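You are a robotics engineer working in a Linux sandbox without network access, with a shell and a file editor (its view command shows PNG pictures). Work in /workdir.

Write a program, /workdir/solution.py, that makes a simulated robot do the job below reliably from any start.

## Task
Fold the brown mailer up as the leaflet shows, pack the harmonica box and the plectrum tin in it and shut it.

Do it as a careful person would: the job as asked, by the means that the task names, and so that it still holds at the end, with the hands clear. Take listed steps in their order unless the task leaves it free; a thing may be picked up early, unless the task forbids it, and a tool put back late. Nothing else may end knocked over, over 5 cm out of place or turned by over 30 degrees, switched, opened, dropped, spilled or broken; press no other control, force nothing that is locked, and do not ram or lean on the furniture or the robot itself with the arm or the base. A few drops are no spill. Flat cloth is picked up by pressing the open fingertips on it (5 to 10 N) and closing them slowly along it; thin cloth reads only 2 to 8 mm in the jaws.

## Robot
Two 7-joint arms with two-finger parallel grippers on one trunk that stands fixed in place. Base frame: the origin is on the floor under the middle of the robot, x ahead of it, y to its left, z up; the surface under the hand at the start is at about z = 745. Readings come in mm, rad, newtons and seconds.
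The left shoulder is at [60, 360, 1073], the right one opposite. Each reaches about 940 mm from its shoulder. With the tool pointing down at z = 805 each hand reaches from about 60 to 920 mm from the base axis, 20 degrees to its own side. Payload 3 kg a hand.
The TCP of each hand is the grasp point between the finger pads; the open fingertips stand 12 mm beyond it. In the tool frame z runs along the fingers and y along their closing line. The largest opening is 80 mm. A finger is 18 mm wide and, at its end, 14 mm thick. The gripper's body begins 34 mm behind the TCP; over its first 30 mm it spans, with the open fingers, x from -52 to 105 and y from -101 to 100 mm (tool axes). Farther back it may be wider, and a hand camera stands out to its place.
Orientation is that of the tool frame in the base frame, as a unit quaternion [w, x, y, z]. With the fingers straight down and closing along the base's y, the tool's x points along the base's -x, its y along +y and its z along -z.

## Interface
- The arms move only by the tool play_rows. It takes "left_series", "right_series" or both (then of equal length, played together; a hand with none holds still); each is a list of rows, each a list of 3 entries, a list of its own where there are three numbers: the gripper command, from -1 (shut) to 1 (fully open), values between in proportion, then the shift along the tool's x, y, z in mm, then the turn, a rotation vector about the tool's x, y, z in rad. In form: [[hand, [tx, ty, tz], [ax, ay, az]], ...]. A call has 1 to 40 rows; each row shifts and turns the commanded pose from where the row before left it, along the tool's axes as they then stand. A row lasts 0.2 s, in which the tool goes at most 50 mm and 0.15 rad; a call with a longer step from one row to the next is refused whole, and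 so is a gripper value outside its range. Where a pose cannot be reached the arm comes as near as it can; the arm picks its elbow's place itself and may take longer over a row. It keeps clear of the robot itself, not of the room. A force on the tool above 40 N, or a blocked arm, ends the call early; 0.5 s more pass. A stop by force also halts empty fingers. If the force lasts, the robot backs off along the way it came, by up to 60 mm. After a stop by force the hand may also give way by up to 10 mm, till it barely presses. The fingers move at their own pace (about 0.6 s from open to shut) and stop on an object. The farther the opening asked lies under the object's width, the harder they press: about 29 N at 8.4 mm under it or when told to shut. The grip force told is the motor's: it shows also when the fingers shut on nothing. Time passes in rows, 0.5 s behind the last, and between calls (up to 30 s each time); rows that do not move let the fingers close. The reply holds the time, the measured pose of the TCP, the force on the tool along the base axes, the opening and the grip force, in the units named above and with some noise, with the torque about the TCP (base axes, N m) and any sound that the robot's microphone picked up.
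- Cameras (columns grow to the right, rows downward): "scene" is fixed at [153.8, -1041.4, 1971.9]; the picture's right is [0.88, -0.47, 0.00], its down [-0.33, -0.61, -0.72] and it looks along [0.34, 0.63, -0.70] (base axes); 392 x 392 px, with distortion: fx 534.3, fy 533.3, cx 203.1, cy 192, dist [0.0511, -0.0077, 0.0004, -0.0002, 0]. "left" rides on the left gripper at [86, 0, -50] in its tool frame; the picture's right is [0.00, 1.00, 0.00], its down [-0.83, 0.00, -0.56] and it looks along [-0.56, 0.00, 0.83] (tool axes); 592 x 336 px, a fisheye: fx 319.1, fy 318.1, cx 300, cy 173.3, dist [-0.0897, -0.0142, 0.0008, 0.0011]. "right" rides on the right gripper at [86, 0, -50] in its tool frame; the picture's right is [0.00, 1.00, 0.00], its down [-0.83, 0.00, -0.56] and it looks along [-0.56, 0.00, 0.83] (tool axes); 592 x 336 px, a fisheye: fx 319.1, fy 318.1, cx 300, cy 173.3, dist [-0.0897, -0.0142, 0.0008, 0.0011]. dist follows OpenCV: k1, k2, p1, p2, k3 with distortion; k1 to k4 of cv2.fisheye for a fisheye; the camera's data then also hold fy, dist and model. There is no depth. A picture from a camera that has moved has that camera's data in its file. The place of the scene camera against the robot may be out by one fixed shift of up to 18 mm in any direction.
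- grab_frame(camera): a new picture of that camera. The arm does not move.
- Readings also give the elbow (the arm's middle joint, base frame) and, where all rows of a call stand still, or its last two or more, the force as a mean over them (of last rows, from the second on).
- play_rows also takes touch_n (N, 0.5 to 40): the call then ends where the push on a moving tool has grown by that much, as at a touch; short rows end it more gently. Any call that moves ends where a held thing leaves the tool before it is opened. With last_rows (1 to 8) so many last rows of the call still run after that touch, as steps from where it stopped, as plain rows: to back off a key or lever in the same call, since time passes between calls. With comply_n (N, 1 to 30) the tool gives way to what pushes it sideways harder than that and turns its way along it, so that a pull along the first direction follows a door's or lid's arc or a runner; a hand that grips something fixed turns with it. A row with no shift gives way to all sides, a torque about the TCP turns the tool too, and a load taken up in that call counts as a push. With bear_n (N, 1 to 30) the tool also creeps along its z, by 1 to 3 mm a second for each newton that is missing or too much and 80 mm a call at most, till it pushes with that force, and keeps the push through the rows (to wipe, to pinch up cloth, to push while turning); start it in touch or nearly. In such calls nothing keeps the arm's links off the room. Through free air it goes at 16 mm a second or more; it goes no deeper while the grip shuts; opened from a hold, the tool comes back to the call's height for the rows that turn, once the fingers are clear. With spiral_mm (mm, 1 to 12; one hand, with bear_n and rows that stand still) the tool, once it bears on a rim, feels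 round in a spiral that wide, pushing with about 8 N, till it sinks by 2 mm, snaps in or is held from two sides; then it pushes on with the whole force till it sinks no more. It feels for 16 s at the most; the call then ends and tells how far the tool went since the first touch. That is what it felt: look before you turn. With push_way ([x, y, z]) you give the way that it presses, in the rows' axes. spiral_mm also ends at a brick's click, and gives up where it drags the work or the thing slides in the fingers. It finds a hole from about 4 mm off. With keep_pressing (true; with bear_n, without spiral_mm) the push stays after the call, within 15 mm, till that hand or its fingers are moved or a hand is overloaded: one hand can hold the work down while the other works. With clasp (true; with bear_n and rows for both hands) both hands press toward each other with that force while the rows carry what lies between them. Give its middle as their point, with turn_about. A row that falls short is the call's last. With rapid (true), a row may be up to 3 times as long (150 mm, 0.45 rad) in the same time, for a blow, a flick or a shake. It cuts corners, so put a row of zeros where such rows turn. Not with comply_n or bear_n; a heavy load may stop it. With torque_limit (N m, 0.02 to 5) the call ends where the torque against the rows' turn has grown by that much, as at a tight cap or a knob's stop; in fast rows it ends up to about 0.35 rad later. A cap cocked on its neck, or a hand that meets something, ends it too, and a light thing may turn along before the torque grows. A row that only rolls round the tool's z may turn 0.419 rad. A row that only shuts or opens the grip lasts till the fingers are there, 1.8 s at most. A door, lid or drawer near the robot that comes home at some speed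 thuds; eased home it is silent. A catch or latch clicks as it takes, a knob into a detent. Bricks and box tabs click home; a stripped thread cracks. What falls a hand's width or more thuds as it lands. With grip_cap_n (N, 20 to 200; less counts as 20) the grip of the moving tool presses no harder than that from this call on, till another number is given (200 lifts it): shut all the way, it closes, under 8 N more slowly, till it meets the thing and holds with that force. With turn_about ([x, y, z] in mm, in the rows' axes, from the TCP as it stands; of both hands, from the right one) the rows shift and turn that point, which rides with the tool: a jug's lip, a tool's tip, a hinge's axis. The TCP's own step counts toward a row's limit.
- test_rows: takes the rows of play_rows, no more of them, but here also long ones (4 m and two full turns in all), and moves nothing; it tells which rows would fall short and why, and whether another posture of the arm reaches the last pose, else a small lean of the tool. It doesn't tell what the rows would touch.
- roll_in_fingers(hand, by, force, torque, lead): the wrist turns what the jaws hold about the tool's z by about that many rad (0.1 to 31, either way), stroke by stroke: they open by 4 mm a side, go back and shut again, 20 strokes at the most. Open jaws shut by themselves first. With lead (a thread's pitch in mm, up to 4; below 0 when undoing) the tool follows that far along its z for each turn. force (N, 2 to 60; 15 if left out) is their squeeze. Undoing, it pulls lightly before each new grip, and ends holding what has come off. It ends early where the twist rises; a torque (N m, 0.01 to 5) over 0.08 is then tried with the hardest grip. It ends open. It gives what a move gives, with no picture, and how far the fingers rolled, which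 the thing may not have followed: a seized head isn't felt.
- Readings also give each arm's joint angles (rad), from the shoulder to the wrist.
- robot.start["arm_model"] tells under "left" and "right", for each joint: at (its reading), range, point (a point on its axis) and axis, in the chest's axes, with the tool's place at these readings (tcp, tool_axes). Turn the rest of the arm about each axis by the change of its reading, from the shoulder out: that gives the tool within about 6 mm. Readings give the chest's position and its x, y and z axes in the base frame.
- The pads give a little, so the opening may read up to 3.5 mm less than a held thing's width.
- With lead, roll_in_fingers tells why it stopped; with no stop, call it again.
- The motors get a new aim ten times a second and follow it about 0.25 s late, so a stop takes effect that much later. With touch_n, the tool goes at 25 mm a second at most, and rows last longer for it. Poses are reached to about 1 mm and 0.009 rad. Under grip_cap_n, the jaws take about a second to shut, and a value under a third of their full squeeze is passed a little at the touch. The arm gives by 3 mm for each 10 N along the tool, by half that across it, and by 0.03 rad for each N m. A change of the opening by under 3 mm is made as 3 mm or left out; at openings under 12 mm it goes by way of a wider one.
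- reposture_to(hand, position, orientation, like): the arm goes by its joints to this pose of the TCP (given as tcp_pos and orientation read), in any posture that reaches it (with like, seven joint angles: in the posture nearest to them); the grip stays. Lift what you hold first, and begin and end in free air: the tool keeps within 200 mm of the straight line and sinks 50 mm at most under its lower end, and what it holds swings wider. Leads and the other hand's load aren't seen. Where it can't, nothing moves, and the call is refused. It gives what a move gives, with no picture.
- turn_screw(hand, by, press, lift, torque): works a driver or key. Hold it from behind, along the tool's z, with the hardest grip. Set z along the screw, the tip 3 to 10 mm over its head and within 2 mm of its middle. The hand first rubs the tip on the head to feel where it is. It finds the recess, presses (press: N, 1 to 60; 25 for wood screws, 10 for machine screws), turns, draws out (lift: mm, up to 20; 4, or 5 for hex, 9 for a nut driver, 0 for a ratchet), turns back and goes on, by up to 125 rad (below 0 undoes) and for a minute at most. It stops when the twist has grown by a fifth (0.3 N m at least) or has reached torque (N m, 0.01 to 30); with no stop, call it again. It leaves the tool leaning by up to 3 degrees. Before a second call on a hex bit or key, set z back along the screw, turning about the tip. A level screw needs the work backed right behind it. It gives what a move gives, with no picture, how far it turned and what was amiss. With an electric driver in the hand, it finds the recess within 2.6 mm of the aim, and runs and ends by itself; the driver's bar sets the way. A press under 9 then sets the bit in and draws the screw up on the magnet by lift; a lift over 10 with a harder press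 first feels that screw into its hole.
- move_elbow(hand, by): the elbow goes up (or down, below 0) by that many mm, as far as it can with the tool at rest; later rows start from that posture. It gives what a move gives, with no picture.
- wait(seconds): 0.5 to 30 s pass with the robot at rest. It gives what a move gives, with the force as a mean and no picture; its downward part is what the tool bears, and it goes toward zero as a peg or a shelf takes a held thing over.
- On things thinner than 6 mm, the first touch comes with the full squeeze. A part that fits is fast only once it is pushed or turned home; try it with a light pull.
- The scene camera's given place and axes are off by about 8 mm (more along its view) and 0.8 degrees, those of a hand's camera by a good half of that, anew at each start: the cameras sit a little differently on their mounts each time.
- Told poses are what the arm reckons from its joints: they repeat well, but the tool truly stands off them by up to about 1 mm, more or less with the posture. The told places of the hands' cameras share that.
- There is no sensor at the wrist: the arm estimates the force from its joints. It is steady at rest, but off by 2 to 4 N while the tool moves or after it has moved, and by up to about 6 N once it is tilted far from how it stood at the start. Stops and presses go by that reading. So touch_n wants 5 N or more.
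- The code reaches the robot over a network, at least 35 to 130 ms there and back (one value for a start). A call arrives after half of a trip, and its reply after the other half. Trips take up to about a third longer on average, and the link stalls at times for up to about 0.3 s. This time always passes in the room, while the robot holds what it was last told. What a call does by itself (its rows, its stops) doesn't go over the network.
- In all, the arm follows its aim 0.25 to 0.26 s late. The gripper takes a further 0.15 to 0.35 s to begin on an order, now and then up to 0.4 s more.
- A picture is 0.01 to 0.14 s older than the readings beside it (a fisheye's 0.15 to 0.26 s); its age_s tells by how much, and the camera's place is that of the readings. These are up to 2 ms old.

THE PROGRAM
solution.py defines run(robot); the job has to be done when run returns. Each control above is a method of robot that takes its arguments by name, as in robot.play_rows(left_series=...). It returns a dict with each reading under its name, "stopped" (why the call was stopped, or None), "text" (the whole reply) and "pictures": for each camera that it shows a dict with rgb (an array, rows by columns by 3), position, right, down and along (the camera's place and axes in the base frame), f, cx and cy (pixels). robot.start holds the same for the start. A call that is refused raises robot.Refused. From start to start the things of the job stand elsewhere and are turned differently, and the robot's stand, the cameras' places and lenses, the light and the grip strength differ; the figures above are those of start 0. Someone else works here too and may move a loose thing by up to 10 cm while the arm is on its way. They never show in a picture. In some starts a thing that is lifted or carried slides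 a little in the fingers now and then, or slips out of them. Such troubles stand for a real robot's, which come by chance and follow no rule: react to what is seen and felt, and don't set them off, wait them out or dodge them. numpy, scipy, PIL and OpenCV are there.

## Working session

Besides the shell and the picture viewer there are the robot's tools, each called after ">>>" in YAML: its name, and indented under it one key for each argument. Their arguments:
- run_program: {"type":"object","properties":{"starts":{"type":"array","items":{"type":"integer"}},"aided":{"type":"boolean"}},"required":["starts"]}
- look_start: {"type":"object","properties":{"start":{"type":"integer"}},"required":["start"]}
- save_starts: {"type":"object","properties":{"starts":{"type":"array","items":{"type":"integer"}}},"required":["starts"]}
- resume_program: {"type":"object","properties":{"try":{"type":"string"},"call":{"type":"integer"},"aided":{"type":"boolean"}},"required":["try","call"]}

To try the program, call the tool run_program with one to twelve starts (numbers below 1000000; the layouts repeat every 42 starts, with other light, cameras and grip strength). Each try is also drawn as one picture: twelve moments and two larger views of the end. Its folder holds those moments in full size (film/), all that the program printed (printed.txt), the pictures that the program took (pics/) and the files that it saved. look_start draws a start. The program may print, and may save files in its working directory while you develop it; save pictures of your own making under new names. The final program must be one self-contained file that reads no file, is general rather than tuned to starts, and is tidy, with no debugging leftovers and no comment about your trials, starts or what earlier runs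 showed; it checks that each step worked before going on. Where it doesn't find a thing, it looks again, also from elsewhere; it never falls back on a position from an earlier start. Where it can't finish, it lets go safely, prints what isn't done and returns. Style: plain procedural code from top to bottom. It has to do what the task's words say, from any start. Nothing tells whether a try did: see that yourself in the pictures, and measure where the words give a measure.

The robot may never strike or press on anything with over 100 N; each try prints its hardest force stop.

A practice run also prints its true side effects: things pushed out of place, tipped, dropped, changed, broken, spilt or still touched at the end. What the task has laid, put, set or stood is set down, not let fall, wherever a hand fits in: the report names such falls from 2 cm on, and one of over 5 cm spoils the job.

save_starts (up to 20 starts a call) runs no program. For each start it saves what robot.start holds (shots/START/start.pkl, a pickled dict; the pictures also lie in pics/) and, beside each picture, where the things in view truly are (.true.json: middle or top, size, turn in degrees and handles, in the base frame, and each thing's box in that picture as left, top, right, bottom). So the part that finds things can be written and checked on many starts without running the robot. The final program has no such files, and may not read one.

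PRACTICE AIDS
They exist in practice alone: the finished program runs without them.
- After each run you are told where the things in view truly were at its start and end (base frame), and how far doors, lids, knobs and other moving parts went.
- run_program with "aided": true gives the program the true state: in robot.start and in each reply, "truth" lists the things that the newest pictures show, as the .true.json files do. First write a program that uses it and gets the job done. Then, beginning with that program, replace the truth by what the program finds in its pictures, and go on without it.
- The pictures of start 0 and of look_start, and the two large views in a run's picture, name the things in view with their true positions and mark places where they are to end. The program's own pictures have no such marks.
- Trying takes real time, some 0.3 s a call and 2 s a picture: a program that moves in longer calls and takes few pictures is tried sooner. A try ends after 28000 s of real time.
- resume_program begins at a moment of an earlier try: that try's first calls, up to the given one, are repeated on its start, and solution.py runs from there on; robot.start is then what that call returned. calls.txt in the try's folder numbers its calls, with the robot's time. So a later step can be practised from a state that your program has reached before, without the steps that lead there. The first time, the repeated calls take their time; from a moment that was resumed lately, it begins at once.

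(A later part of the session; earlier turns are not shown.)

```bash
cd /workdir; cat p/2_sight.py
```

```text
# ---------------------------------------------------------------- the shapes of the things

def rectangle(x0, x1, y0, y1):
    return [(x0, y0), (x1, y0), (x1, y1), (x0, y1)]


def mailer_panels():
    """The flat blank: each panel's parent, a point and the axis of its crease, and its outline."""
    ear = [(85, 59.5), (136, 59.5), (136, 101), (112, 116), (85, 116)]
    wing = [(77, 122), (95, 127), (112, 142), (130, 168), (130, 203), (77, 222)]
    tuck = [(-72, 229.5), (72, 229.5), (72, 270), (66, 280), (56, 286), (-56, 286), (-66, 280), (-72, 270)]
    panels = {
        "floor": (None, None, None, rectangle(-88, 88, -56.5, 56.5)),
        "front": ("floor", (0, -56.5, 0), (-1, 0, 0), rectangle(-85, 85, -119, -56.5)),
        "back": ("floor", (0, 56.5, 0), (1, 0, 0), rectangle(-85, 85, 56.5, 120)),
        "lid": ("back", (0, 120, 0), (1, 0, 0), rectangle(-77, 77, 120, 229.5)),
        "tuck": ("lid", (0, 229.5, 0), (1, 0, 0), tuck),
    }
    for side, sign in (("right ", 1), ("left ", -1)):
        for name, parent, crease, outline in (
                ("front ear", "front", 85, [(x, -y) for x, y in ear]),
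                ("back ear", "back", 85, ear),
                ("wing", "lid", 77, wing),
                ("outer", "floor", 88, rectangle(88, 151.5, -58, 58)),
                ("top", side + "outer", 151.5, rectangle(151.5, 158, -53, 53)),
                ("inner", side + "top", 158, [(158, -53), (218.3, -50), (218.3, 50), (158, 53)])):
            panels[side + name] = (parent, (sign * crease, 0, 0), (0, -sign, 0),
                                   [(sign * x, y) for x, y in outline])
    return panels


def face(corners):
    """The edges of a convex face, repeated to make eight."""
    corners = np.array(corners, float)
    return np.resize(np.stack([corners, np.roll(corners, -1, 0)], 1), (8, 2, 3))


def slab(length, width, top, bottom):
    foot = rectangle(-length / 2, length / 2, -width / 2, width / 2)
    sides = [face([(*a, bottom), (*b, bottom), (*b, top), (*a, top)]) for a, b in zip(foot, foot[1:] + foot[:1])]
    return np.array(sides + [face([(*corner, top) for corner in foot])])


PANELS = mailer_panels()
PANEL_FACES = {name: np.array([face([(x, y, z) for x, y in panel[3]]) for z in (-1.5, 1.5)])
               for name, panel in PANELS.items()}
TIN, HARMONICA = "plectrum tin", "harmonica box"
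SIZES = {TIN: (79, 51, 19), HARMONICA: (105, 34, 22)}
ITEM_FACES = {TIN: slab(*SIZES[TIN], 10), HARMONICA: slab(*SIZES[HARMONICA], 20)}   # the coloured parts


def faces_of(name, state):
    """The faces of a thing in the base frame. The mailer's state holds the angle of each crease."""
    if name in SIZES:
        faces = ITEM_FACES[name] + [0, 0, state.get("z", 0)]
    else:
        tipped = rx(-state.get("tip", 0))
        poses = {"floor": (tipped, [0, 56.5, 1.5] - tipped @ [0, 56.5, 0])}
        for panel, (parent, point, axis, _) in PANELS.items():
            if parent:
                axes, origin = poses[parent]
                folded = axes @ spin(axis, state.get(panel, 0))
                poses[panel] = (folded, origin + (axes - folded) @ point)
        faces = np.concatenate([PANEL_FACES[panel] @ axes.T + origin for panel, (axes, origin) in poses.items()])
    return faces @ rz(state["yaw"]).T + [state["x"], state["y"], TABLE]


# ---------------------------------------------------------------- pictures

# Colours as (log red/green, log green/blue) against the table's own, and how far they may stray.
COLOURS = {"table": ((0, 0), 0.08), "mailer": ((0.33, 0.16), 0.10),
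           TIN: ((0.9, 0.15), 0.36), HARMONICA: ((-0.11, -0.38), 0.15)}
CELL = 4
GRID = np.stack(np.meshgrid(np.arange(160, 1080, CELL), np.arange(-720, 720, CELL), indexing="ij"), -1)


def make_view(hand, picture):
    """A picture with its colours sorted. A camera's first picture tells how it shows the green table."""
    logs = np.log(cv2.GaussianBlur(picture["rgb"].astype(np.float32), (0, 0), 0.8) + 4)
    chroma = logs[..., :2] - logs[..., 1:]
    lit = logs.mean(2) > 3
    if hand not in S.green:
        tints = chroma[lit & (chroma[..., 0] < 0)]
        S.green[hand] = np.percentile(tints, [30, 50], axis=0).diagonal()
        for radius in (0.15, 0.1, 0.06, 0.06):
            S.green[hand] = np.median(tints[np.linalg.norm(tints - S.green[hand], axis=1) < radius], 0)
    chroma = chroma - S.green[hand]
    masks = {name: lit & (np.linalg.norm(chroma - colour, axis=2) < radius)
             for name, (colour, radius) in COLOURS.items()}
    return dict(picture, hand=hand, chroma=chroma, masks=masks)


def shoot(hand):
    return make_view(hand, S.robot.grab_frame(camera=hand)["pictures"][hand])


def camera(view, mount=None):
    """The place and axes of a view's camera, corrected for how it sits on its mount."""
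    mount = S.mount[view["hand"]] if mount is None else mount
    axes = np.column_stack([view["right"], view["down"], view["along"]])
    return view["position"] + axes @ mount[:3], axes @ rx(mount[3]) @ ry(mount[4]) @ rz(mount[5])


def fisheye(view, angle):
    return angle * np.polyval([*view["dist"][3::-1], 1], angle ** 2)


def pixels_of(view, points):
    eye, axes = camera(view)
    x, y, z = np.moveaxis((points - eye) @ axes, -1, 0)
    radius = np.hypot(x, y) + 1e-9
    scale = fisheye(view, np.minimum(np.arctan2(radius, z), 1.35)) / radius
    return x * scale * view["f"] + view["cx"], y * scale * view["fy"] + view["cy"]


def rays_of(view, pixels):
    """Unit rays through (column, row) pixels, in the camera's axes."""
    flat = (pixels - [view["cx"], view["cy"]]) / [view["f"], view["fy"]]
    radius = np.linalg.norm(flat, axis=1) + 1e-9
    angles = np.linspace(0, 1.35, 200)
    angle = np.interp(radius, fisheye(view, angles), angles)
    return np.column_stack([flat * (np.sin(angle) / radius)[:, None], np.cos(angle)])


def plan_view(views, name, height, grid=GRID):
    """The cells of a grid in which a view shows the colour at that height."""
    points = np.dstack([grid, np.full(grid.shape[:2], TABLE + height)])
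    seen = np.zeros(grid.shape[:2], bool)
    for view in views:
        columns, rows = np.float32(pixels_of(view, points))
        seen |= cv2.remap(view["masks"][name].astype(np.uint8), columns, rows, cv2.INTER_NEAREST) > 0
    return seen


def grow(mask, cells):
    return cv2.dilate(mask.astype(np.uint8), cv2.getStructuringElement(cv2.MORPH_ELLIPSE, (2 * cells + 1,) * 2)) > 0


def shrink(mask, cells):
    return ~grow(~mask, cells)


def blobs(mask):
    """The connected parts of a mask, largest first."""
    count, labels, stats, _ = cv2.connectedComponentsWithStats(mask.astype(np.uint8))
    return [labels == 1 + i for i in np.argsort(-stats[1:count, cv2.CC_STAT_AREA])[:4]]


def samples(view, name, centre, reach):
    """Rays near a place that meet the thing (+1), its outline (0) or the ground about it (-1)."""
    colour = np.array(COLOURS[name][0])
    score = view["chroma"] @ colour / (colour @ colour) - 0.55
    thing = shrink(view["masks"][name], 1)
    ground = shrink(view["masks"]["table"] | view["masks"]["mailer"] & (name in SIZES), 1)
    border = grow(thing, 4) & grow(ground, 4)
    outline = []
    for down, right in ((0, 1), (1, 0)):
        after = np.roll(score, (-down, -right), (0, 1))
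        rows, columns = np.nonzero(border & (score * after < 0))
        part = score[rows, columns] / (score - after)[rows, columns]
        outline.append(np.column_stack([columns + right * part, rows + down * part]))
    eye, axes = camera(view)
    toward = (np.array([*centre, TABLE + 10]) - eye) @ axes
    groups = []
    for pixels, most in ((np.argwhere(thing)[:, ::-1], 150), (np.vstack(outline), 450), (np.argwhere(ground)[:, ::-1], 300)):
        rays = rays_of(view, pixels)
        rays = rays[np.linalg.norm(np.cross(rays, toward), axis=1) < reach]
        groups.append(np.random.default_rng(0).permutation(rays)[:most])
    return view, np.vstack(groups), np.repeat([1, 0, -1], [len(rays) for rays in groups])


def misfits(faces, sampled, mounts=None):
    """By how many pixels each sample disagrees with the silhouette of the faces."""
    errors = []
    for view, rays, labels in sampled:
        eye, axes = camera(view, mounts[view["hand"]] if mounts else None)
        edges = (faces - eye) @ axes
        normals = np.cross(edges[:, :, 0], edges[:, :, 1])
        inward = np.where(np.sum(normals[:, 0] * edges.mean((1, 2)), 1) < 0, -1, 1)
        normals *= inward[:, None, None] / np.linalg.norm(normals, axis=2, keepdims=True)
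        outside = -(normals @ rays.T).min(1).max(0) * view["f"]
        errors.append(np.where(labels == 0, outside, np.maximum(labels * outside, 0)))
    return np.concatenate(errors)


def badness(errors, scale):
    return np.mean(errors ** 2 / (errors ** 2 + scale ** 2))


def solve(errors_at, start, spread, scales):
    """Robust least squares from coarse to fine, drawn toward the start by its spread."""
    values, prior = start.copy(), np.diag(1 / spread ** 2)
    for scale in scales:
        errors = errors_at(values)
        slopes = np.array([errors_at(values + step) - errors for step in 0.05 * np.eye(len(values))]) / 0.05
        weighted = slopes / (2 * scale * (1 + (errors / scale) ** 2)) ** 2
        values -= np.linalg.solve(weighted @ slopes.T + prior, weighted @ errors + prior @ (values - start))
    return values


def fit(name, guess, spread, sampled, coarse=15):
    """The state near a guess that suits the samples best, and the share of its outline that they miss."""
    def errors_at(values):
        return misfits(faces_of(name, {**guess, **dict(zip(spread, values))}), sampled)

    values = solve(errors_at, np.array([guess.get(key, 0) for key in spread], float),
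                   np.array(list(spread.values()), float), np.geomspace(coarse, 1.2, 12))
    errors, labels = errors_at(values), np.concatenate([labels for _, _, labels in sampled])
    wrong = np.sum(np.abs(errors[labels >= 0]) > 3) + np.sum(errors[labels < 0] > 3)
    return {**guess, **dict(zip(spread, values))}, wrong / max(np.sum(labels >= 0), 1) + (np.sum(labels == 0) < 25)


def best_fit(name, guesses, spread, sampled):
    """Fit from the likeliest of many guesses."""
    ranked = sorted(guesses, key=lambda guess: badness(misfits(faces_of(name, guess), sampled), 12))
    return min((fit(name, guess, spread, sampled) for guess in ranked[:3]), key=lambda result: result[1])


def find_item(name, views, z=0):
    """The state of the tin or the harmonica box, or None if the views do not show it."""
    length, width, height = SIZES[name]
    found = []
    for blob in blobs(shrink(grow(plan_view(views, name, z + height) & S.top, 2), 3)):
        x, y = GRID[blob].mean(0)
        if 0.25 < blob.sum() * CELL ** 2 / (length * width) < 2.5:
            guesses = [dict(x=x, y=y, z=z, yaw=yaw) for yaw in range(0, 180, 15)]
            sampled = [samples(view, name, (x, y), 85) for view in views]
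            found.append(best_fit(name, guesses, dict(x=30, y=30, yaw=30), sampled))
    state, missed = min(found, key=lambda result: result[1], default=(None, 1))
    return state if missed < 0.4 else None


def find_blank(views):
    """The state of the flat blank, or None if the views do not show it."""
    for blob in blobs(shrink(plan_view(views, "mailer", 3), 2))[:1]:
        middle = GRID[blob].mean(0)
        guesses = []
        for yaw in range(-180, 180, 10):
            x, y = middle - rz(yaw)[:2, 1] * 55
            guesses.append(dict(x=x, y=y, yaw=yaw))
        sampled = [samples(view, "mailer", middle, 270) for view in views]
        state, missed = best_fit("mailer", guesses, dict(x=40, y=40, yaw=15), sampled)
        if missed < 0.6:
            return state
    return None


def calibrate(views, blank):
    """Work out how each camera sits on its hand from views of the blank taken from different sides."""
    sampled = [samples(view, "mailer", (blank["x"], blank["y"]), 300) for view in views]

    def errors_at(values):
        return misfits(faces_of("mailer", dict(zip(("x", "y", "yaw"), values))), sampled,
                       dict(left=values[3:9], right=values[9:]))

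    values = solve(errors_at, np.r_[blank["x"], blank["y"], blank["yaw"], np.zeros(12)],
                   np.r_[20, 20, 5, [4, 4, 4, 0.5, 0.5, 0.5] * 2], np.geomspace(10, 0.8, 14))
    S.mount = dict(left=values[3:9], right=values[9:])
    return dict(zip(("x", "y", "yaw"), values))


def track(views, changed):
    """Bring the mailer's state up to date. `changed` gives the range of each angle that is in doubt."""
    def scan(state, sampled):
        for key, (low, high) in changed.items():
            options = [{**state, key: angle} for angle in np.arange(low, high + 1, 5.0)]
            state = min(options, key=lambda option: badness(misfits(faces_of("mailer", option), sampled), 6)
                        + 2e-5 * abs(option[key] - S.mailer.get(key, 0)))
        return state

    spread = {**dict.fromkeys(list(PANELS)[1:], 4), **dict.fromkeys(changed, 12), "x": 8, "y": 8, "yaw": 3}
    sampled = [samples(view, "mailer", (S.mailer["x"], S.mailer["y"]), 330) for view in views]
    state, missed = fit("mailer", scan(S.mailer, sampled), spread, sampled, 8)
    if missed > 0.25:
        shifts = range(-100, 101, 25)
        guesses = [{**S.mailer, "x": S.mailer["x"] + x, "y": S.mailer["y"] + y, "yaw": S.mailer["yaw"] + yaw}
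                   for x in shifts for y in shifts for yaw in (-15, 0, 15)]
        moved, _ = best_fit("mailer", guesses, dict(x=30, y=30, yaw=15), sampled)
        state, missed = min((state, missed), fit("mailer", scan(moved, sampled), spread, sampled, 8),
                            key=lambda result: result[1])
    if missed < 0.4:
        S.mailer = state
    return missed < 0.4
```

```bash
cd /workdir; cat p/3_layout.py
```

```text
# ---------------------------------------------------------------- the table and what lies on it

# Where the hands and the blank pass low over the table during the work (X, X, Y, Y).
WORK_ZONES = ((-335, 335, -150, 130), (-375, 375, -45, 45), (-150, 150, 0, 295), (0, 235, 0, 260))
OVERHANG = 78               # the floor's middle lies this far from the table's edge when the front wall overhangs
EDGE_BLUR = 3               # by this much the table's colour ends short of its edge
CORNER = (150.7, 66.8)      # shut fingertips in the corner between an ear and a side wall


def cover(polygons):
    """The cells of the grid under convex polygons, given by points in the base frame."""
    mask = np.zeros(GRID.shape[:2], np.uint8)
    for points in polygons:
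        cells = (np.reshape(points, (-1, np.shape(points)[-1]))[:, :2] - GRID[0, 0]) / CELL
        cv2.fillConvexPoly(mask, cv2.convexHull(np.round(cells[:, ::-1]).astype(np.int32)), 1)
    return mask > 0


def placed(state, points):
    """Points of a thing's own frame in the base frame."""
    return np.array(points, float) @ rz(state["yaw"])[:2, :2].T + [state["x"], state["y"]]


def zones(state):
    return cover(placed(state, rectangle(*zone)) for zone in WORK_ZONES)


def footprint(name):
    return cover(faces_of(name, S.mailer if name == "mailer" else S.items[name]))


def shoot_both(place, axes):
    point = at(place, axes, jaw=80)
    move(point, mirrored(point), rest=2)
    for hand in HANDS:
        settle(hand)
    return [shoot(hand) for hand in HANDS]


def update_items(views):
    for name in SIZES:
        state = find_item(name, views)
        if state:
            S.items[name] = state


def survey():
    """Find the blank and the items, map the table, and choose the place to work at."""
    views = []
    for x, y in ((500, 0), (560, 130), (560, -130)):
        set_frame(x, y, -90)
        views += shoot_both((170, -70, 370), aim(-100, -6)) + shoot_both((230, 60, 300), aim(5))
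        blank = find_blank(views)
        if blank:
            S.mailer = calibrate(views, blank)
            green = plan_view(views, "table", 0)
            S.top = cover([GRID[green & blobs(shrink(green | footprint("mailer"), 1))[0]]])
            update_items(views)
            if len(S.items) == len(SIZES):
                break
    else:
        raise RuntimeError("the mailer, the tin or the harmonica box is not to be seen")
    strip = np.stack(np.meshgrid(np.arange(200, 600), np.arange(-250, 251, 10), indexing="ij"), -1)
    on_table = plan_view(views[2:4], "table", 0, strip)
    S.edge = np.percentile(strip[on_table.argmax(0), 0, 0][on_table.any(0)], 30) - EDGE_BLUR
    loose = grow(footprint("mailer"), 3) | grow(footprint(TIN) | footprint(HARMONICA), 9)
    S.clutter = grow(shrink(shrink(S.top, 2) & ~green & ~loose, 1), 1)

    def drawback(place):
        off_table = cover([placed(place, rectangle(-300, 300, 0, 130))]) & ~S.top
        return ((grow(zones(place), 2) & S.clutter).sum() + off_table.sum() / 5
                + abs(place["y"]) / 20 + abs(place["x"] - 480) / 20)

    S.place = min((dict(x=S.edge + depth, y=y, yaw=-90) for depth in range(120, 171, 10) for y in range(-120, 121, 10)),
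                  key=drawback)


def look_at_blank():
    """Look at the flat blank and the items with both hands."""
    for x, y, height in ((S.mailer["x"], S.mailer["y"], 300), (520, 0, 380)):
        set_frame(np.clip(x, 440, 600), np.clip(y, -120, 120), -90)
        views = shoot_both((190, -30, height), aim(-30))
        update_items(views)
        blank = find_blank(views)
        if blank:
            S.mailer = blank
            return
    raise RuntimeError("the flat mailer is not to be seen")


# ---------------------------------------------------------------- picking up and setting down

def cramped(name):
    """Whether an upright hand on the item would reach over a big thing nearby."""
    body = cover([placed(S.items[name], rectangle(-29, 29, -101, 101))])
    return (body & grow(shrink(S.clutter, 10), 10)).any()


def over_item(state, height, lean=0, **options):
    """Waypoint above an item with the jaws across it. A leaning hand takes it by its near end."""
    azimuth = wrap((state["yaw"] - S.yaw) * S.side + 80, 180) - 80
    x, y = local(state["x"], state["y"]) + 1.5 * lean * np.array(cos_sin(azimuth))
    return at((x, y, height), aim(azimuth, lean), **options)


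def has_item(name):
    return 15 < opening(worker()) < SIZES[name][1] + 8


def seek(name):
    """Look for an item from high above with the worker, at one place after another."""
    for x, y in ((260, 40), (200, 180), (150, -60)):
        move(at((x, y, 330), aim(-50), jaw=80), rest=2)
        state = find_item(name, [shoot(worker())])
        if state:
            S.items[name] = state
            return
    raise RuntimeError("the %s is not to be seen" % name)


def pick(name, height, lean=0):
    """Take an item with the worker's fingertips at a height, after a last look from right above it."""
    hand = worker()
    for _ in range(6):
        was = S.items[name]
        move(over_item(was, 130, lean, jaw=80), rest=2)
        settle(hand)
        state = find_item(name, [shoot(hand)])
        if not state:
            seek(name)
            continue
        S.items[name] = state
        if np.hypot(state["x"] - was["x"], state["y"] - was["y"]) > 20:
            continue
        move([over_item(state, 90, lean), over_item(state, 36, lean)], rest=1)
        if move(over_item(state, height, lean), speed=25, touch_n=8, may_stop=True):
            move(by(hand, jaw=0), rest=6, grip_cap_n=24, may_stop=True)
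            if has_item(name):
                S.carried = name
                return
        move(by(hand, jaw=80), rest=3, grip_cap_n=200)
        move(by(hand, (0, 0, 90)))
    raise RuntimeError("the %s cannot be picked up" % name)


def carry(path, speed=150):
    """Move the carried item. Returns whether it is still in the hand."""
    arrived = move(path, speed=speed, rest=1, may_stop=True)
    if not arrived:
        move(by(worker()), rest=4, may_stop=True)
    if has_item(S.carried):
        return arrived or move(path[-1], speed=speed, rest=1)
    S.carried = None
    move([by(worker(), (0, 0, 60), jaw=80)], grip_cap_n=200)
    return False


def release(gap):
    move(by(worker(), jaw=min(80, opening(worker()) + gap)), rest=4, grip_cap_n=200)
    S.carried = None


def parking_spot(name, avoid):
    """The free spot beside the work place that lies nearest to the item, or None."""
    length, width, _ = SIZES[name]
    item = S.items[name]
    taken = avoid | ~grow(S.top, 2) | footprint("mailer") | grow(footprint(TIN if name == HARMONICA else HARMONICA), 8)
    own = np.ones((int(width + 24) // CELL | 1, int(length + 24) // CELL | 1), np.uint8)
    hand = np.ones((212 // CELL | 1, 80 // CELL | 1), np.uint8)
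    free = (cv2.dilate(taken.astype(np.uint8), own) | cv2.dilate(S.clutter.astype(np.uint8), own)
            | cv2.dilate(S.clutter.astype(np.uint8), hand)) == 0
    ahead, aside = np.moveaxis(GRID - [S.place["x"], S.place["y"]], -1, 0)
    free &= (ahead < 300) & (abs(aside) > 200) & (abs(aside) < 340)
    distance = np.linalg.norm(GRID - [item["x"], item["y"]], axis=2) + ahead + 300 * (aside * (item["y"] - S.place["y"]) < 0)
    return dict(zip("xy", GRID[free][distance[free].argmin()]), yaw=-90) if free.any() else None


def park(name, spot):
    """Carry an item low over the table to a spot and set it down there."""
    lean = 15 if cramped(name) else 0
    pick(name, 9, lean)
    if carry([by(worker(), (0, -2 * lean, 36)), over_item(spot, 45, lean), over_item(spot, 22, lean)]):
        move(over_item(spot, 8, lean), speed=20, touch_n=6, may_stop=True)
        release(25)
        S.items[name] = spot
        move(by(worker(), (0, 0, 100)))


# ---------------------------------------------------------------- laying the blank straight

def between(start, end, part):
    return dict(x=start["x"] + part * (end["x"] - start["x"]), y=start["y"] + part * (end["y"] - start["y"]),
                yaw=start["yaw"] + part * wrap(end["yaw"] - start["yaw"]))


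def swept(start, end):
    """The cells that the blank and the pushing fingers pass over."""
    states = [between(start, end, part) for part in np.linspace(0, 1, 9)]
    fingers = rectangle(-175, 175, -85, 85)
    return cover([*(placed(state, fingers) for state in states),
                  *(polygon for state in states for polygon in faces_of("mailer", state)[::2])])


def stroke_toward(start, goal):
    """As much of the way to the goal as two fingers in corners of the blank can push it at once.

    Returns the end state and, for the right and the left wall, whether the finger stands behind it
    (+1) or before it (-1).
    """
    turn = np.clip(wrap(goal["yaw"] - start["yaw"]), -50, 50)
    axes = rz(start["yaw"] + turn / 2)[:2, :2]
    shift = axes.T @ [goal["x"] - start["x"], goal["y"] - start["y"]]
    swing = CORNER[0] * np.radians(abs(turn))
    if abs(turn) > 15 or abs(shift[1]) < swing and abs(shift[0]) < 1.3 * abs(turn):
        shift *= min(1, 1.3 * abs(turn) / (np.linalg.norm(shift) + 1e-9))
        corners = (-1, 1) if turn > 0 else (1, -1)
    elif shift[1] > abs(shift[0]):
        shift, corners = np.array([np.clip(shift[0], -shift[1] / 2, shift[1] / 2), max(shift[1], swing)]), (-1, -1)
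    else:
        shift, corners = np.array([shift[0], min(shift[1], -swing)]), (1, 1)
    x, y = axes @ shift
    return dict(x=start["x"] + x, y=start["y"] + y, yaw=start["yaw"] + turn), corners


def plan_strokes(state):
    """The strokes that take the blank to the table's edge, with its front wall toward the robot."""
    goal = dict(S.place, x=S.edge + OVERHANG)
    turning = dict(S.place, x=S.edge + 165)
    strokes = []
    while len(strokes) < 7:
        turn = abs(wrap(goal["yaw"] - state["yaw"]))
        if turn < 2.5 and abs(state["x"] - goal["x"]) < 4 and abs(state["y"] - goal["y"]) < 15:
            break
        end, corners = stroke_toward(state, turning if turn > 15 else goal)
        far = np.hypot(state["x"] - turning["x"], state["y"] - turning["y"]) > 25
        if turn > 15 and far and (grow(swept(state, end), 2) & S.clutter).any():
            end, corners = stroke_toward(state, dict(turning, yaw=state["yaw"]))
        strokes.append((state, end, corners))
        state = end
    return strokes


def push_blank(start, end, corners):
    """Set a shut hand on the table in each of two corners of the blank and push it along."""
    middle = between(start, end, 0.5)
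    walls = (1, -1) if cos_sin(middle["yaw"])[1] < 0 else (-1, 1)
    turned = wrap(middle["yaw"] + 130, 180) - 130 - middle["yaw"]

    def fingers(state, gap, heights, speed=None):
        set_frame(state["x"], state["y"], state["yaw"])
        return [at((wall * (CORNER[0] + max(gap - 1, 0)), corners[wall < 0] * (CORNER[1] + gap), height),
                   aim(turned - 90), jaw=0, speed=speed) for wall, height in zip(walls, heights)]

    def go(*pairs, **options):
        move([pair[0] for pair in pairs], [pair[1] for pair in pairs], **options)

    go(fingers(start, 8, (110, 110)), fingers(start, 8, (35, 35)), fingers(start, 8, (8, 8), 80), rest=1)
    go(fingers(start, 8, (-2, -2), 12), rest=1)
    heights = [max(measured(hand)["tcp"][2] - FINGERTIPS[2] - TABLE, -0.7) + 0.4 for hand in (worker(), holder())]
    if max(heights) < 2.2:
        parts = np.linspace(0, 1, 2 + int(abs(end["yaw"] - start["yaw"]) / 6))
        go(fingers(start, 8, heights, 20), fingers(start, 1, heights, 30),
           *[fingers(between(start, end, part), 0, heights, 70) for part in parts],
           fingers(end, 0.1, heights, 0.5), fingers(end, 7, (3, 3), 40))
    move(by(worker(), (0, 0, 110)), by(holder(), (0, 0, 110)))


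def lay_out():
    """Clear the items out of the way and push the blank to the table's edge."""
    parked = 0
    for _ in range(16):
        strokes = plan_strokes(S.mailer)
        needed = zones(S.place if strokes else dict(S.place, y=S.mailer["y"]))
        passed = [swept(start, end) for start, end, _ in strokes]
        for name in SIZES:
            spot = None
            if parked < 6 and (cramped(name) or (footprint(name) & np.any([needed, *passed], 0)).any()):
                spot = parking_spot(name, np.any([needed, *passed], 0))
                if not spot and (footprint(name) & (passed[0] if strokes else needed)).any():
                    spot = parking_spot(name, passed[0] if strokes else needed)
            if spot:
                S.side = 1 if spot["y"] + S.items[name]["y"] < 0 else -1
                park(name, spot)
                S.side, parked = 1, parked + 1
                break
        else:
            if not strokes:
                set_frame(S.mailer["x"], S.mailer["y"], S.mailer["yaw"])
                return
            push_blank(*strokes[0])
        look_at_blank()
    raise RuntimeError("the blank cannot be laid straight")
```

```bash
cd /workdir; cat p/4_fold.py
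```

```text
# ---------------------------------------------------------------- watching and holding the mailer

DOWN = aim(-90)             # fingers down, closing along X, camera toward the robot


def near(panel):
    """The name of a panel on the worker's side."""
    return worker() + " " + panel


def angle_of(panel):
    return S.mailer.get(panel, 0)


def look(changed=None):
    """Look at the mailer with the worker, and with the holder if it is free, and take up its frame."""
    views = []
    for place, azimuth in (((190, -30, 250), -30), ((150, -90, 330), -65), ((230, 60, 320), 0)):
        if S.holding:
            move(at(place, aim(azimuth), jaw=80), rest=2)
            settle(worker())
            views.append(shoot(worker()))
        else:
            views += shoot_both(place, aim(azimuth))
        if track(views, changed or {}):
            set_frame(S.mailer["x"], S.mailer["y"], S.mailer["yaw"])
            return
    raise RuntimeError("the mailer does not look as it should")


def back_off():
    """After a move was cut short, take the worker, and a holder that has no hold, up and away."""
    for hand, outward in ((worker(), 1), (holder(), -1))[:1 if S.holding else 2]:
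        S.aimed[hand] = measured(hand)
        for point in (by(hand, jaw=max(S.jaw[hand], 30)), by(hand, (15 * outward, 0, 40), speed=40),
                      by(hand, (60 * outward, 0, 110), speed=100)):
            move(*([point, None] if outward > 0 else [None, point]), rest=2, may_stop=True)


def fold(step, panel, expected, least, also=()):
    """Do a step until a look shows that it has folded a panel by the least angle."""
    for _ in range(3):
        try:
            step()
        except RuntimeError as trouble:
            print("Trouble with the %s: %s" % (panel, trouble))
            back_off()
        S.mailer[panel] = expected
        look({panel: (0, expected + 25), **dict(also)})
        if angle_of(panel) >= least:
            return
    raise RuntimeError("the %s does not stay folded" % panel)


def hold_flap():
    """Press the holder's side of the blank on the table."""
    axes = aim(180, 15)
    move(hold=[at((-200, 0, 110), axes, jaw=70), at((-195, 0, 40), axes), at((-195, 0, 10), axes, speed=120)], rest=2)
    bear_down(15)
    S.holding = True


def lift_off_flap():
    move([by(worker(), (0, 0, 12), speed=40), by(worker(), (0, 0, 90), speed=120), at((280, 0, 150), DOWN)])


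# ---------------------------------------------------------------- front and back wall

def peg(angle, x=54, lift=0, speed=None):
    """Waypoint with a finger under the tuck flap's side, where it holds lid and back wall at an angle."""
    c, s = cos_sin(angle)
    below = np.interp(angle, [15, 90, 120, 170], [9, 10, 10, 2])
    axes = aim(-90, 0, np.interp(angle, [115, 165], [-62, -15]))
    return at((x, 56.5 + 203 * c + below * s, 1.5 + 203 * s - below * c + lift), axes, (0, -40, 12), 80, speed)


def start_back_wall():
    """Tip the blank over the table's edge to get a finger under the lid, and crease the back wall."""
    lay_out()
    move([at((220, 200, 160), DOWN), peg(14, 110, 30), peg(14, 100)],
         [at((-30, -108, 70), DOWN, jaw=10), at((-30, -108, 8), DOWN), at((-30, -108, -9), DOWN, speed=30)], rest=1)
    move(peg(14, speed=60))
    axes = aim(-90, -5)
    move(hold=[at((-30, -108, 8), DOWN, speed=40), at((-30, -108, 35), DOWN),
               at((-15, -15, 35), axes, jaw=80), at((-15, -15, 10), axes, speed=120)], rest=2)
    bear_down(15)
    move([peg(angle, speed=120) for angle in (30, 45, 60, 75)]
         + [peg(50), peg(30), peg(18), peg(18, 100), peg(18, 150, 40)])
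    way, axes = S.place["x"] - S.mailer["x"], aim(-90, -3)
    move(hold=[by(holder(), (0, 0, 13), speed=50), at((0, 36, 9), axes, speed=120)], rest=1)
    move(hold=[at((0, 38, 2.8), axes, speed=15), at((0, 50 + way, 2.8), axes, speed=70),
               at((0, 46 + way, 2.8), axes, speed=40), at((0, 40 + way, 20), axes, speed=60),
               at((-60, 10 + way, 110), DOWN)])
    x, y = placed(S.mailer, (0, way))
    S.mailer.update(x=x, y=y)
    set_frame(x, y, S.yaw)


def on_front(angle, x, jaw, reach=50, lift=0, lean=0, facing=None, speed=None):
    """Waypoint with the jaws astride the front wall at an angle, `reach` from its crease."""
    c, s = cos_sin(angle)
    axes = rx(90 - (facing or angle)) @ aim(0 if x > 0 else 180, lean)
    return at((x, -56.5 - reach * c, 1.5 + reach * s + lift), axes, TCP, jaw, speed)


def fold_front_wall():
    """Rock the blank onto its lid, which lifts the front wall into the jaws, and bend that past upright."""
    c, s = cos_sin(angle_of("back"))
    edge, axes = np.array([40, 56.5 - 163 * c, 1.5 + 163 * s]), rx(32) @ aim(0)
    move([at((220, -40, 190), aim(-30)), at((130, -120, 190), aim(0, 0, 20)), at(edge - 70 * axes[:, 2], axes, TCP, 60)],
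         [at((-40, 100, 70), DOWN, jaw=80), at((-40, 98, 45 * s / c + 14), DOWN), at((-40, 102, 4.5), DOWN, speed=40)])
    move(at(edge, axes, TCP, speed=80))
    move(hold=[at((-40, 102, 70), DOWN, speed=120), at((-220, 40, 140), DOWN)])
    move(by(worker(), jaw=0), rest=4)
    if not 1.5 < opening(worker()) < 6:
        raise RuntimeError("the front wall is not in the jaws")
    move([on_front(62, 40, 0, lift=6), on_front(75, 40, 0, lift=3), on_front(90, 40, 0, lift=3)], speed=80, rest=1)
    move([on_front(angle, 40, 0, lift=3) for angle in (105, 115, 125)], speed=100, rest=1)
    move([on_front(angle, 40, 0, lift=2) for angle in (105, 85, 66)], speed=150)
    move(on_front(66, 40, 40, lift=2), rest=3)
    move([on_front(66, 40, 40, 110), at((200, -60, 170), aim(-30))])


def fold_back_wall():
    """Swing the lid far over, so that the back wall stays nearly upright."""
    start = angle_of("back") - 7
    move([at((260, 100, 200), DOWN), peg(start, 120, 30), peg(start, 100), peg(start, speed=60)])
    move([peg(angle) for angle in (35, 50, 65, 80, 95, 110, 125, 140) if angle > start], speed=150, rest=1)
    move([peg(146), peg(152)], speed=70, rest=1)
    move([peg(angle) for angle in (140, 125, 110, 95, 80, 65)] + [peg(65, 170)])


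# ---------------------------------------------------------------- ears

HAND_CORNERS = np.array([(x, side * y, z) for side in (-1, 1) for x, y, z in (
    (9, 53, 12), (-9, 53, 12), (22, 100, -34), (-22, 100, -34), (29, 100, -48), (-29, 100, -48), (105, 22, -40))])

# An ear's angle, how far from its wall's crease the finger meets it, and the hand's azimuth, pitch and roll.
BACK_EAR_PATH = ((0, 24, 0, 30, -17), (15, 22, -15, 30, -20), (30, 20, -30, 28, -27), (45, 17, -45, 22, -30),
                 (60, 15, -60, 20, -31), (75, 15, -68, 16, -34), (90, 15, -76, 10, -38), (105, 15, -85, 4, -41),
                 (120, 15, -94, 0, -43), (135, 14, -105, 0, -43), (155, 14, -115, 0, -43), (176, 15, -122, 0, -43))
FRONT_EAR_PATH = ((0, 24, -135, 0, -32), (15, 22, -135, -4, -30), (30, 20, -130, -8, -30), (45, 17, -120, -14, -30),
                  (60, 15, -110, -12, -30), (75, 15, -105, -10, -30), (90, 15, -105, -10, -30),
                  (105, 15, -105, -10, -30), (120, 15, -105, -10, -25), (135, 14, -105, -10, -20),
                  (150, 14, -105, -10, -18))


def touching(place, normal, axes, finger, gap):
    """Where the TCP is when the tip of one wide open finger lies against a panel, whose normal points away from it."""
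    corners = np.array([(x, finger * y, 12) for x in (-8.8, 8.8) for y in (40, 40 + FINGER)]) @ axes.T
    ahead = corners @ normal
    contact = np.average(corners, 0, np.exp((ahead - ahead.max()) / 2))
    return place - contact + normal * (contact @ normal - ahead.max() - 1.5 - gap)


def on_ear(end, wall, entry, out=38, gap=0, speed=None):
    """Waypoint with a finger on the outer face of the back (end=1) or front (end=-1) wall's ear."""
    ear, height, *orientation = entry
    c, s = cos_sin(wall + 8 * cos_sin(ear)[0])
    up, inward = np.array([0, end * c, s]), np.array([0, -end * s, c])
    c, s = cos_sin(ear)
    along, normal, axes = [c, 0, 0] + s * inward, c * inward - [s, 0, 0], aim(*orientation)
    tcp = touching([85, end * 56.5, 1.5] + height * up + out * along, normal, axes, -1, gap)
    lowest = (HAND_CORNERS @ axes.T + tcp)[:, 2].min()
    return at(tcp + up * max(0, 10 - lowest) / up[2], axes, TCP, 80, speed)


def sweep_ear(end, wall, path, approach):
    """Push an ear round until it nearly lies on its wall; it springs back to about a right angle."""
    move([approach, on_ear(end, wall, path[0], 105, 10), on_ear(end, wall, path[0], 70, 10),
          on_ear(end, wall, path[0], gap=10, speed=80)])
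    move([on_ear(end, wall, entry) for entry in path], speed=90, rest=1)
    move([on_ear(end, wall, entry, gap=2) for entry in path[-2:3:-1]]
         + [on_ear(end, wall, path[4], gap=12), at((220, end * 20, 130), aim(-90, 0, -20))], speed=120)


def fold_back_ear():
    sweep_ear(1, 67, BACK_EAR_PATH, at((300, 80, 150), aim(-45, 15)))


def fold_front_ear():
    sweep_ear(-1, np.clip(angle_of("front"), 50, 68), FRONT_EAR_PATH, at((240, -80, 120), aim(-120, 0, -25)))


# ---------------------------------------------------------------- side walls

def front_hold(angle, jaw=0, reach=30, lift=0.5, **options):
    return on_front(angle, -63.5, jaw, reach, lift, lean=12, **options)


def close_on_front(reach):
    move(hold=by(holder(), jaw=0), rest=4)
    if not 1.5 < opening(holder()) < 6:
        raise RuntimeError("the front wall is not in the holder's jaws")
    S.holding, S.front_reach = True, reach


def hold_leaning_front():
    """Take the front wall so deep that the holder's body also comes down on the ears beside it."""
    reposture(holder(), at((-260, 0, 180), DOWN))
    move(hold=[at((-160, -30, 170), aim(-135, 10)), front_hold(72, 70, 50, 70, facing=82),
               front_hold(72, 70, 50, -2, facing=82, speed=80), front_hold(82, 24, 50, speed=60),
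               front_hold(82, 10, 38, speed=60)], rest=1)
    move(hold=front_hold(82, 10, speed=10), rest=1)
    close_on_front(30)


def hold_upright_front():
    reposture(holder(), at((-260, 0, 180), DOWN))
    move(hold=[at((-160, -30, 170), aim(-135, 10)), front_hold(85, 36, 38, 70), front_hold(85, 36, 38, speed=80)], rest=1)
    close_on_front(38)
    move(hold=front_hold(92, reach=38, speed=30), rest=1)


def let_go_of_front():
    move(by(worker(), jaw=30), rest=3)
    move([by(worker(), (8, 0, 70), speed=120), at((160, -30, 170), aim(-45, 10)), at((260, 0, 170), DOWN)])


def straighten_walls():
    """Raise the back wall by the lid and turn the front wall upright, whose ear then keeps both so."""
    reposture(worker(), at((280, 0, 150), DOWN))
    move([at((260, 100, 200), DOWN), peg(45, 150), peg(45)] + [peg(angle, speed=120) for angle in (60, 80, 95)], rest=1)
    move(hold=front_hold(92, speed=30), rest=1)
    move([peg(80), peg(60), peg(60, 170), at((260, 0, 180), DOWN)])


def under_wall(angle, reach=116, speed=None):
    """Waypoint with the shut fingers under the side wall's flap, which stands at an angle."""
    c, s = cos_sin(angle)
    below = 1.5 + 14 * max(0, cos_sin(60 - angle)[1])
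    return at((88 + reach * c + below * s, -4, 1.5 + reach * s - below * c), aim(-90, 9, -30), (0, FINGER, 12), 0, speed)


def raise_side_wall():
    """Tilt the mailer by its front wall to get the worker under the flap, and push that upright."""
    level = by(holder(), speed=40)
    pivot = S.origin + S.axes @ [-88 * S.side, 0, 0]
    tilt = S.axes @ ry(-15 * S.side) @ S.axes.T
    tilted = dict(level, tcp=pivot + tilt @ (level["tcp"] - pivot), axes=tilt @ level["axes"])
    move([under_wall(25, 190), under_wall(19, 145)], tilted, rest=1)
    move(under_wall(19, speed=60))
    move(hold=level, rest=1)
    move([under_wall(angle) for angle in (30, 45, 60, 75, 90)], speed=100, rest=1)


def over_wall(angle, reach, lean, jaw=46):
    """Waypoint with the outer finger on the inner wall, which is bent by an angle over the upright outer one."""
    (c, s), (half_c, half_s) = cos_sin(angle), cos_sin(angle / 2)
    axes, normal = aim(-90, np.interp(angle, [75, 130], [9, 2]), -lean), np.array([c, 0, s])
    edges = np.array([(0, jaw / 2, 12), (0, jaw / 2 + FINGER, 12)])
    clear = edges @ axes.T @ normal
    contact = np.average(edges, 0, np.exp((clear.min() - clear) / 1.5))
    place = [88 - 6.5 * half_s - reach * s, np.interp(angle, [75, 130], [-4, 3]), 65 + 6.5 * half_c + reach * c]
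    return at(place + normal * (1.5 + contact @ axes.T @ normal - clear.min()), axes, contact, jaw)


def astride_wall(x, z, jaw, lean=0, speed=None):
    return at((x, 3, z), aim(-90, 1, lean), jaw=jaw, speed=speed)


def roll_inner_wall():
    """Bend the inner wall over and down into the box, until the jaws have both walls between them."""
    move([over_wall(0, 46, 30, jaw) for jaw in (12, 24, 36, 46)], speed=60)
    move([over_wall(*entry) for entry in ((15, 44, 30), (30, 43, 28), (45, 42, 26), (60, 42, 24), (75, 41, 22),
                                          (90, 38, 20), (105, 37, 16), (120, 40, 10), (135, 46, 4, 42))], speed=60, rest=1)
    for z, jaw in ((30, 34), (28, 26), (27, 18)):
        move(astride_wall(91 - jaw / 2, z, jaw), speed=30, rest=2)
    if opening(worker()) > 25:
        raise RuntimeError("the inner wall is jammed")


def latch_inner_wall():
    """Pinch the walls together and press on their top with the palm, until both tabs click into the floor."""
    S.clicks = 0
    for depth in (15, 13, 11):
        move([astride_wall(84, 27, 28, 8), astride_wall(86, 26, 32, 15)], speed=60, may_stop=True)
        move(astride_wall(90, 25, 0, 15), speed=15, rest=4, may_stop=True)
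        if opening(worker()) < 20:
            move(astride_wall(84.8, 24, 4), speed=50, rest=1, may_stop=True)
            move(astride_wall(84.8, depth, 4), speed=8, rest=2, may_stop=True)
        if S.clicks >= 2:
            move(astride_wall(84.8, 20, 14), speed=20, rest=4, may_stop=True)
            move(astride_wall(84.8, 11, 14), speed=8, rest=2, may_stop=True)
            break
    move(astride_wall(84.8, 24, 30), speed=30, rest=3, may_stop=True)
    move([astride_wall(84.8, 100, 30, speed=100), at((220, 0, 150), DOWN)])
    if S.clicks < 2:
        raise RuntimeError("the tabs of the %s do not click home" % near("inner wall"))


def fold_side_wall():
    raise_side_wall()
    roll_inner_wall()
    latch_inner_wall()
    S.mailer.update({near(panel): 90 for panel in ("outer", "top", "inner", "front ear", "back ear")}, front=90, back=88)
    look({near("outer"): (0, 100)})
    if angle_of(near("outer")) < 75:
        raise RuntimeError("the %s wall does not stay up" % worker())


# ---------------------------------------------------------------- the lid's flaps

def fold_wing():
    """Push a wing of the upright lid round and pinch it flat; it springs back to a right angle."""
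    axes, lid, height = aim(0, 70), 55, 102

    def pushing(angle, out, gap=0):
        c, s = cos_sin(angle)
        x, y, _ = touching(np.array([77 + out * c, lid - out * s, 0]), np.array([-s, -c, 0]), axes, 1, gap)
        return at((x, y, height + 4), axes, TCP, 80)

    def pinching(y, jaw, x=55, speed=None):
        return at((x, y, height), axes, jaw=jaw, speed=speed)

    move([at((240, 60, 170), aim(-30, 35)), pushing(0, 100, 22), pushing(0, 36, 22)])
    move([pushing(*entry) for entry in ((0, 36), (20, 38), (40, 40), (60, 40), (80, 40), (100, 40), (115, 38), (130, 33))],
         speed=90, rest=1)
    move([pinching(62, 60), pinching(57, 40), pinching(54, 20)], speed=20, rest=2)
    move(pinching(53.5, 0), rest=4)
    move(pinching(53.5, 60), rest=3)
    move([pinching(60, 80, 110, 80), pinching(40, 80, 200)])


def hold_top():
    """Press on the top of the holder's side wall, with the hand lying low beside the box."""
    axes, edge = aim(0, -70), (-8.8, 0, 12)
    reposture(holder(), at((-260, 0, 180), DOWN))
    move(hold=[at((-220, -10, 150), ry(-35) @ aim(-45)), at((-190, -10, 120), axes, edge, 60),
               at((-86.5, -10, 88), axes, edge), at((-86.5, -10, 73.5), axes, edge, speed=60)], rest=2)
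    bear_down(18)
    S.holding = True


def lift_off_top():
    move([by(worker(), (0, 0, 12), speed=40), by(worker(), (25, 0, 35), speed=80),
          at((220, -10, 150), ry(35) @ aim(-135)), at((260, -10, 170), DOWN)])


def fold_tuck():
    """Pull the lid far back by its tuck flap, held upright, which creases the flap and leaves the box wide open."""
    def holding(lean, jaw=None, lift=0, speed=None):
        c, s = cos_sin(lean)
        return at((0, np.interp(lean, [-3, 30], [57, 61]) + 109.5 * s, 101 + 109.5 * c + lift), aim(0), TCP, jaw, speed)

    start = -3 if abs(angle_of("lid")) < 12 else -angle_of("lid")
    move([at((200, 40, 290), aim(0, 20)), holding(start, 60, 60), holding(start, speed=100)], rest=1)
    move(by(worker(), jaw=0), rest=4)
    if not 1.5 < opening(worker()) < 6:
        raise RuntimeError("the tuck flap is not in the jaws")
    move([holding(lean) for lean in (10, 25, 40, 55, 70, 85, 100, 108) if lean > start], speed=110, rest=1)
    move([holding(lean) for lean in (95, 80, 65, 55)], speed=130, rest=1)
    move(holding(55, 40), rest=3)
    move([holding(55, lift=60), at((170, 60, 250), aim(-15))])
    S.mailer["lid"] = -54
```

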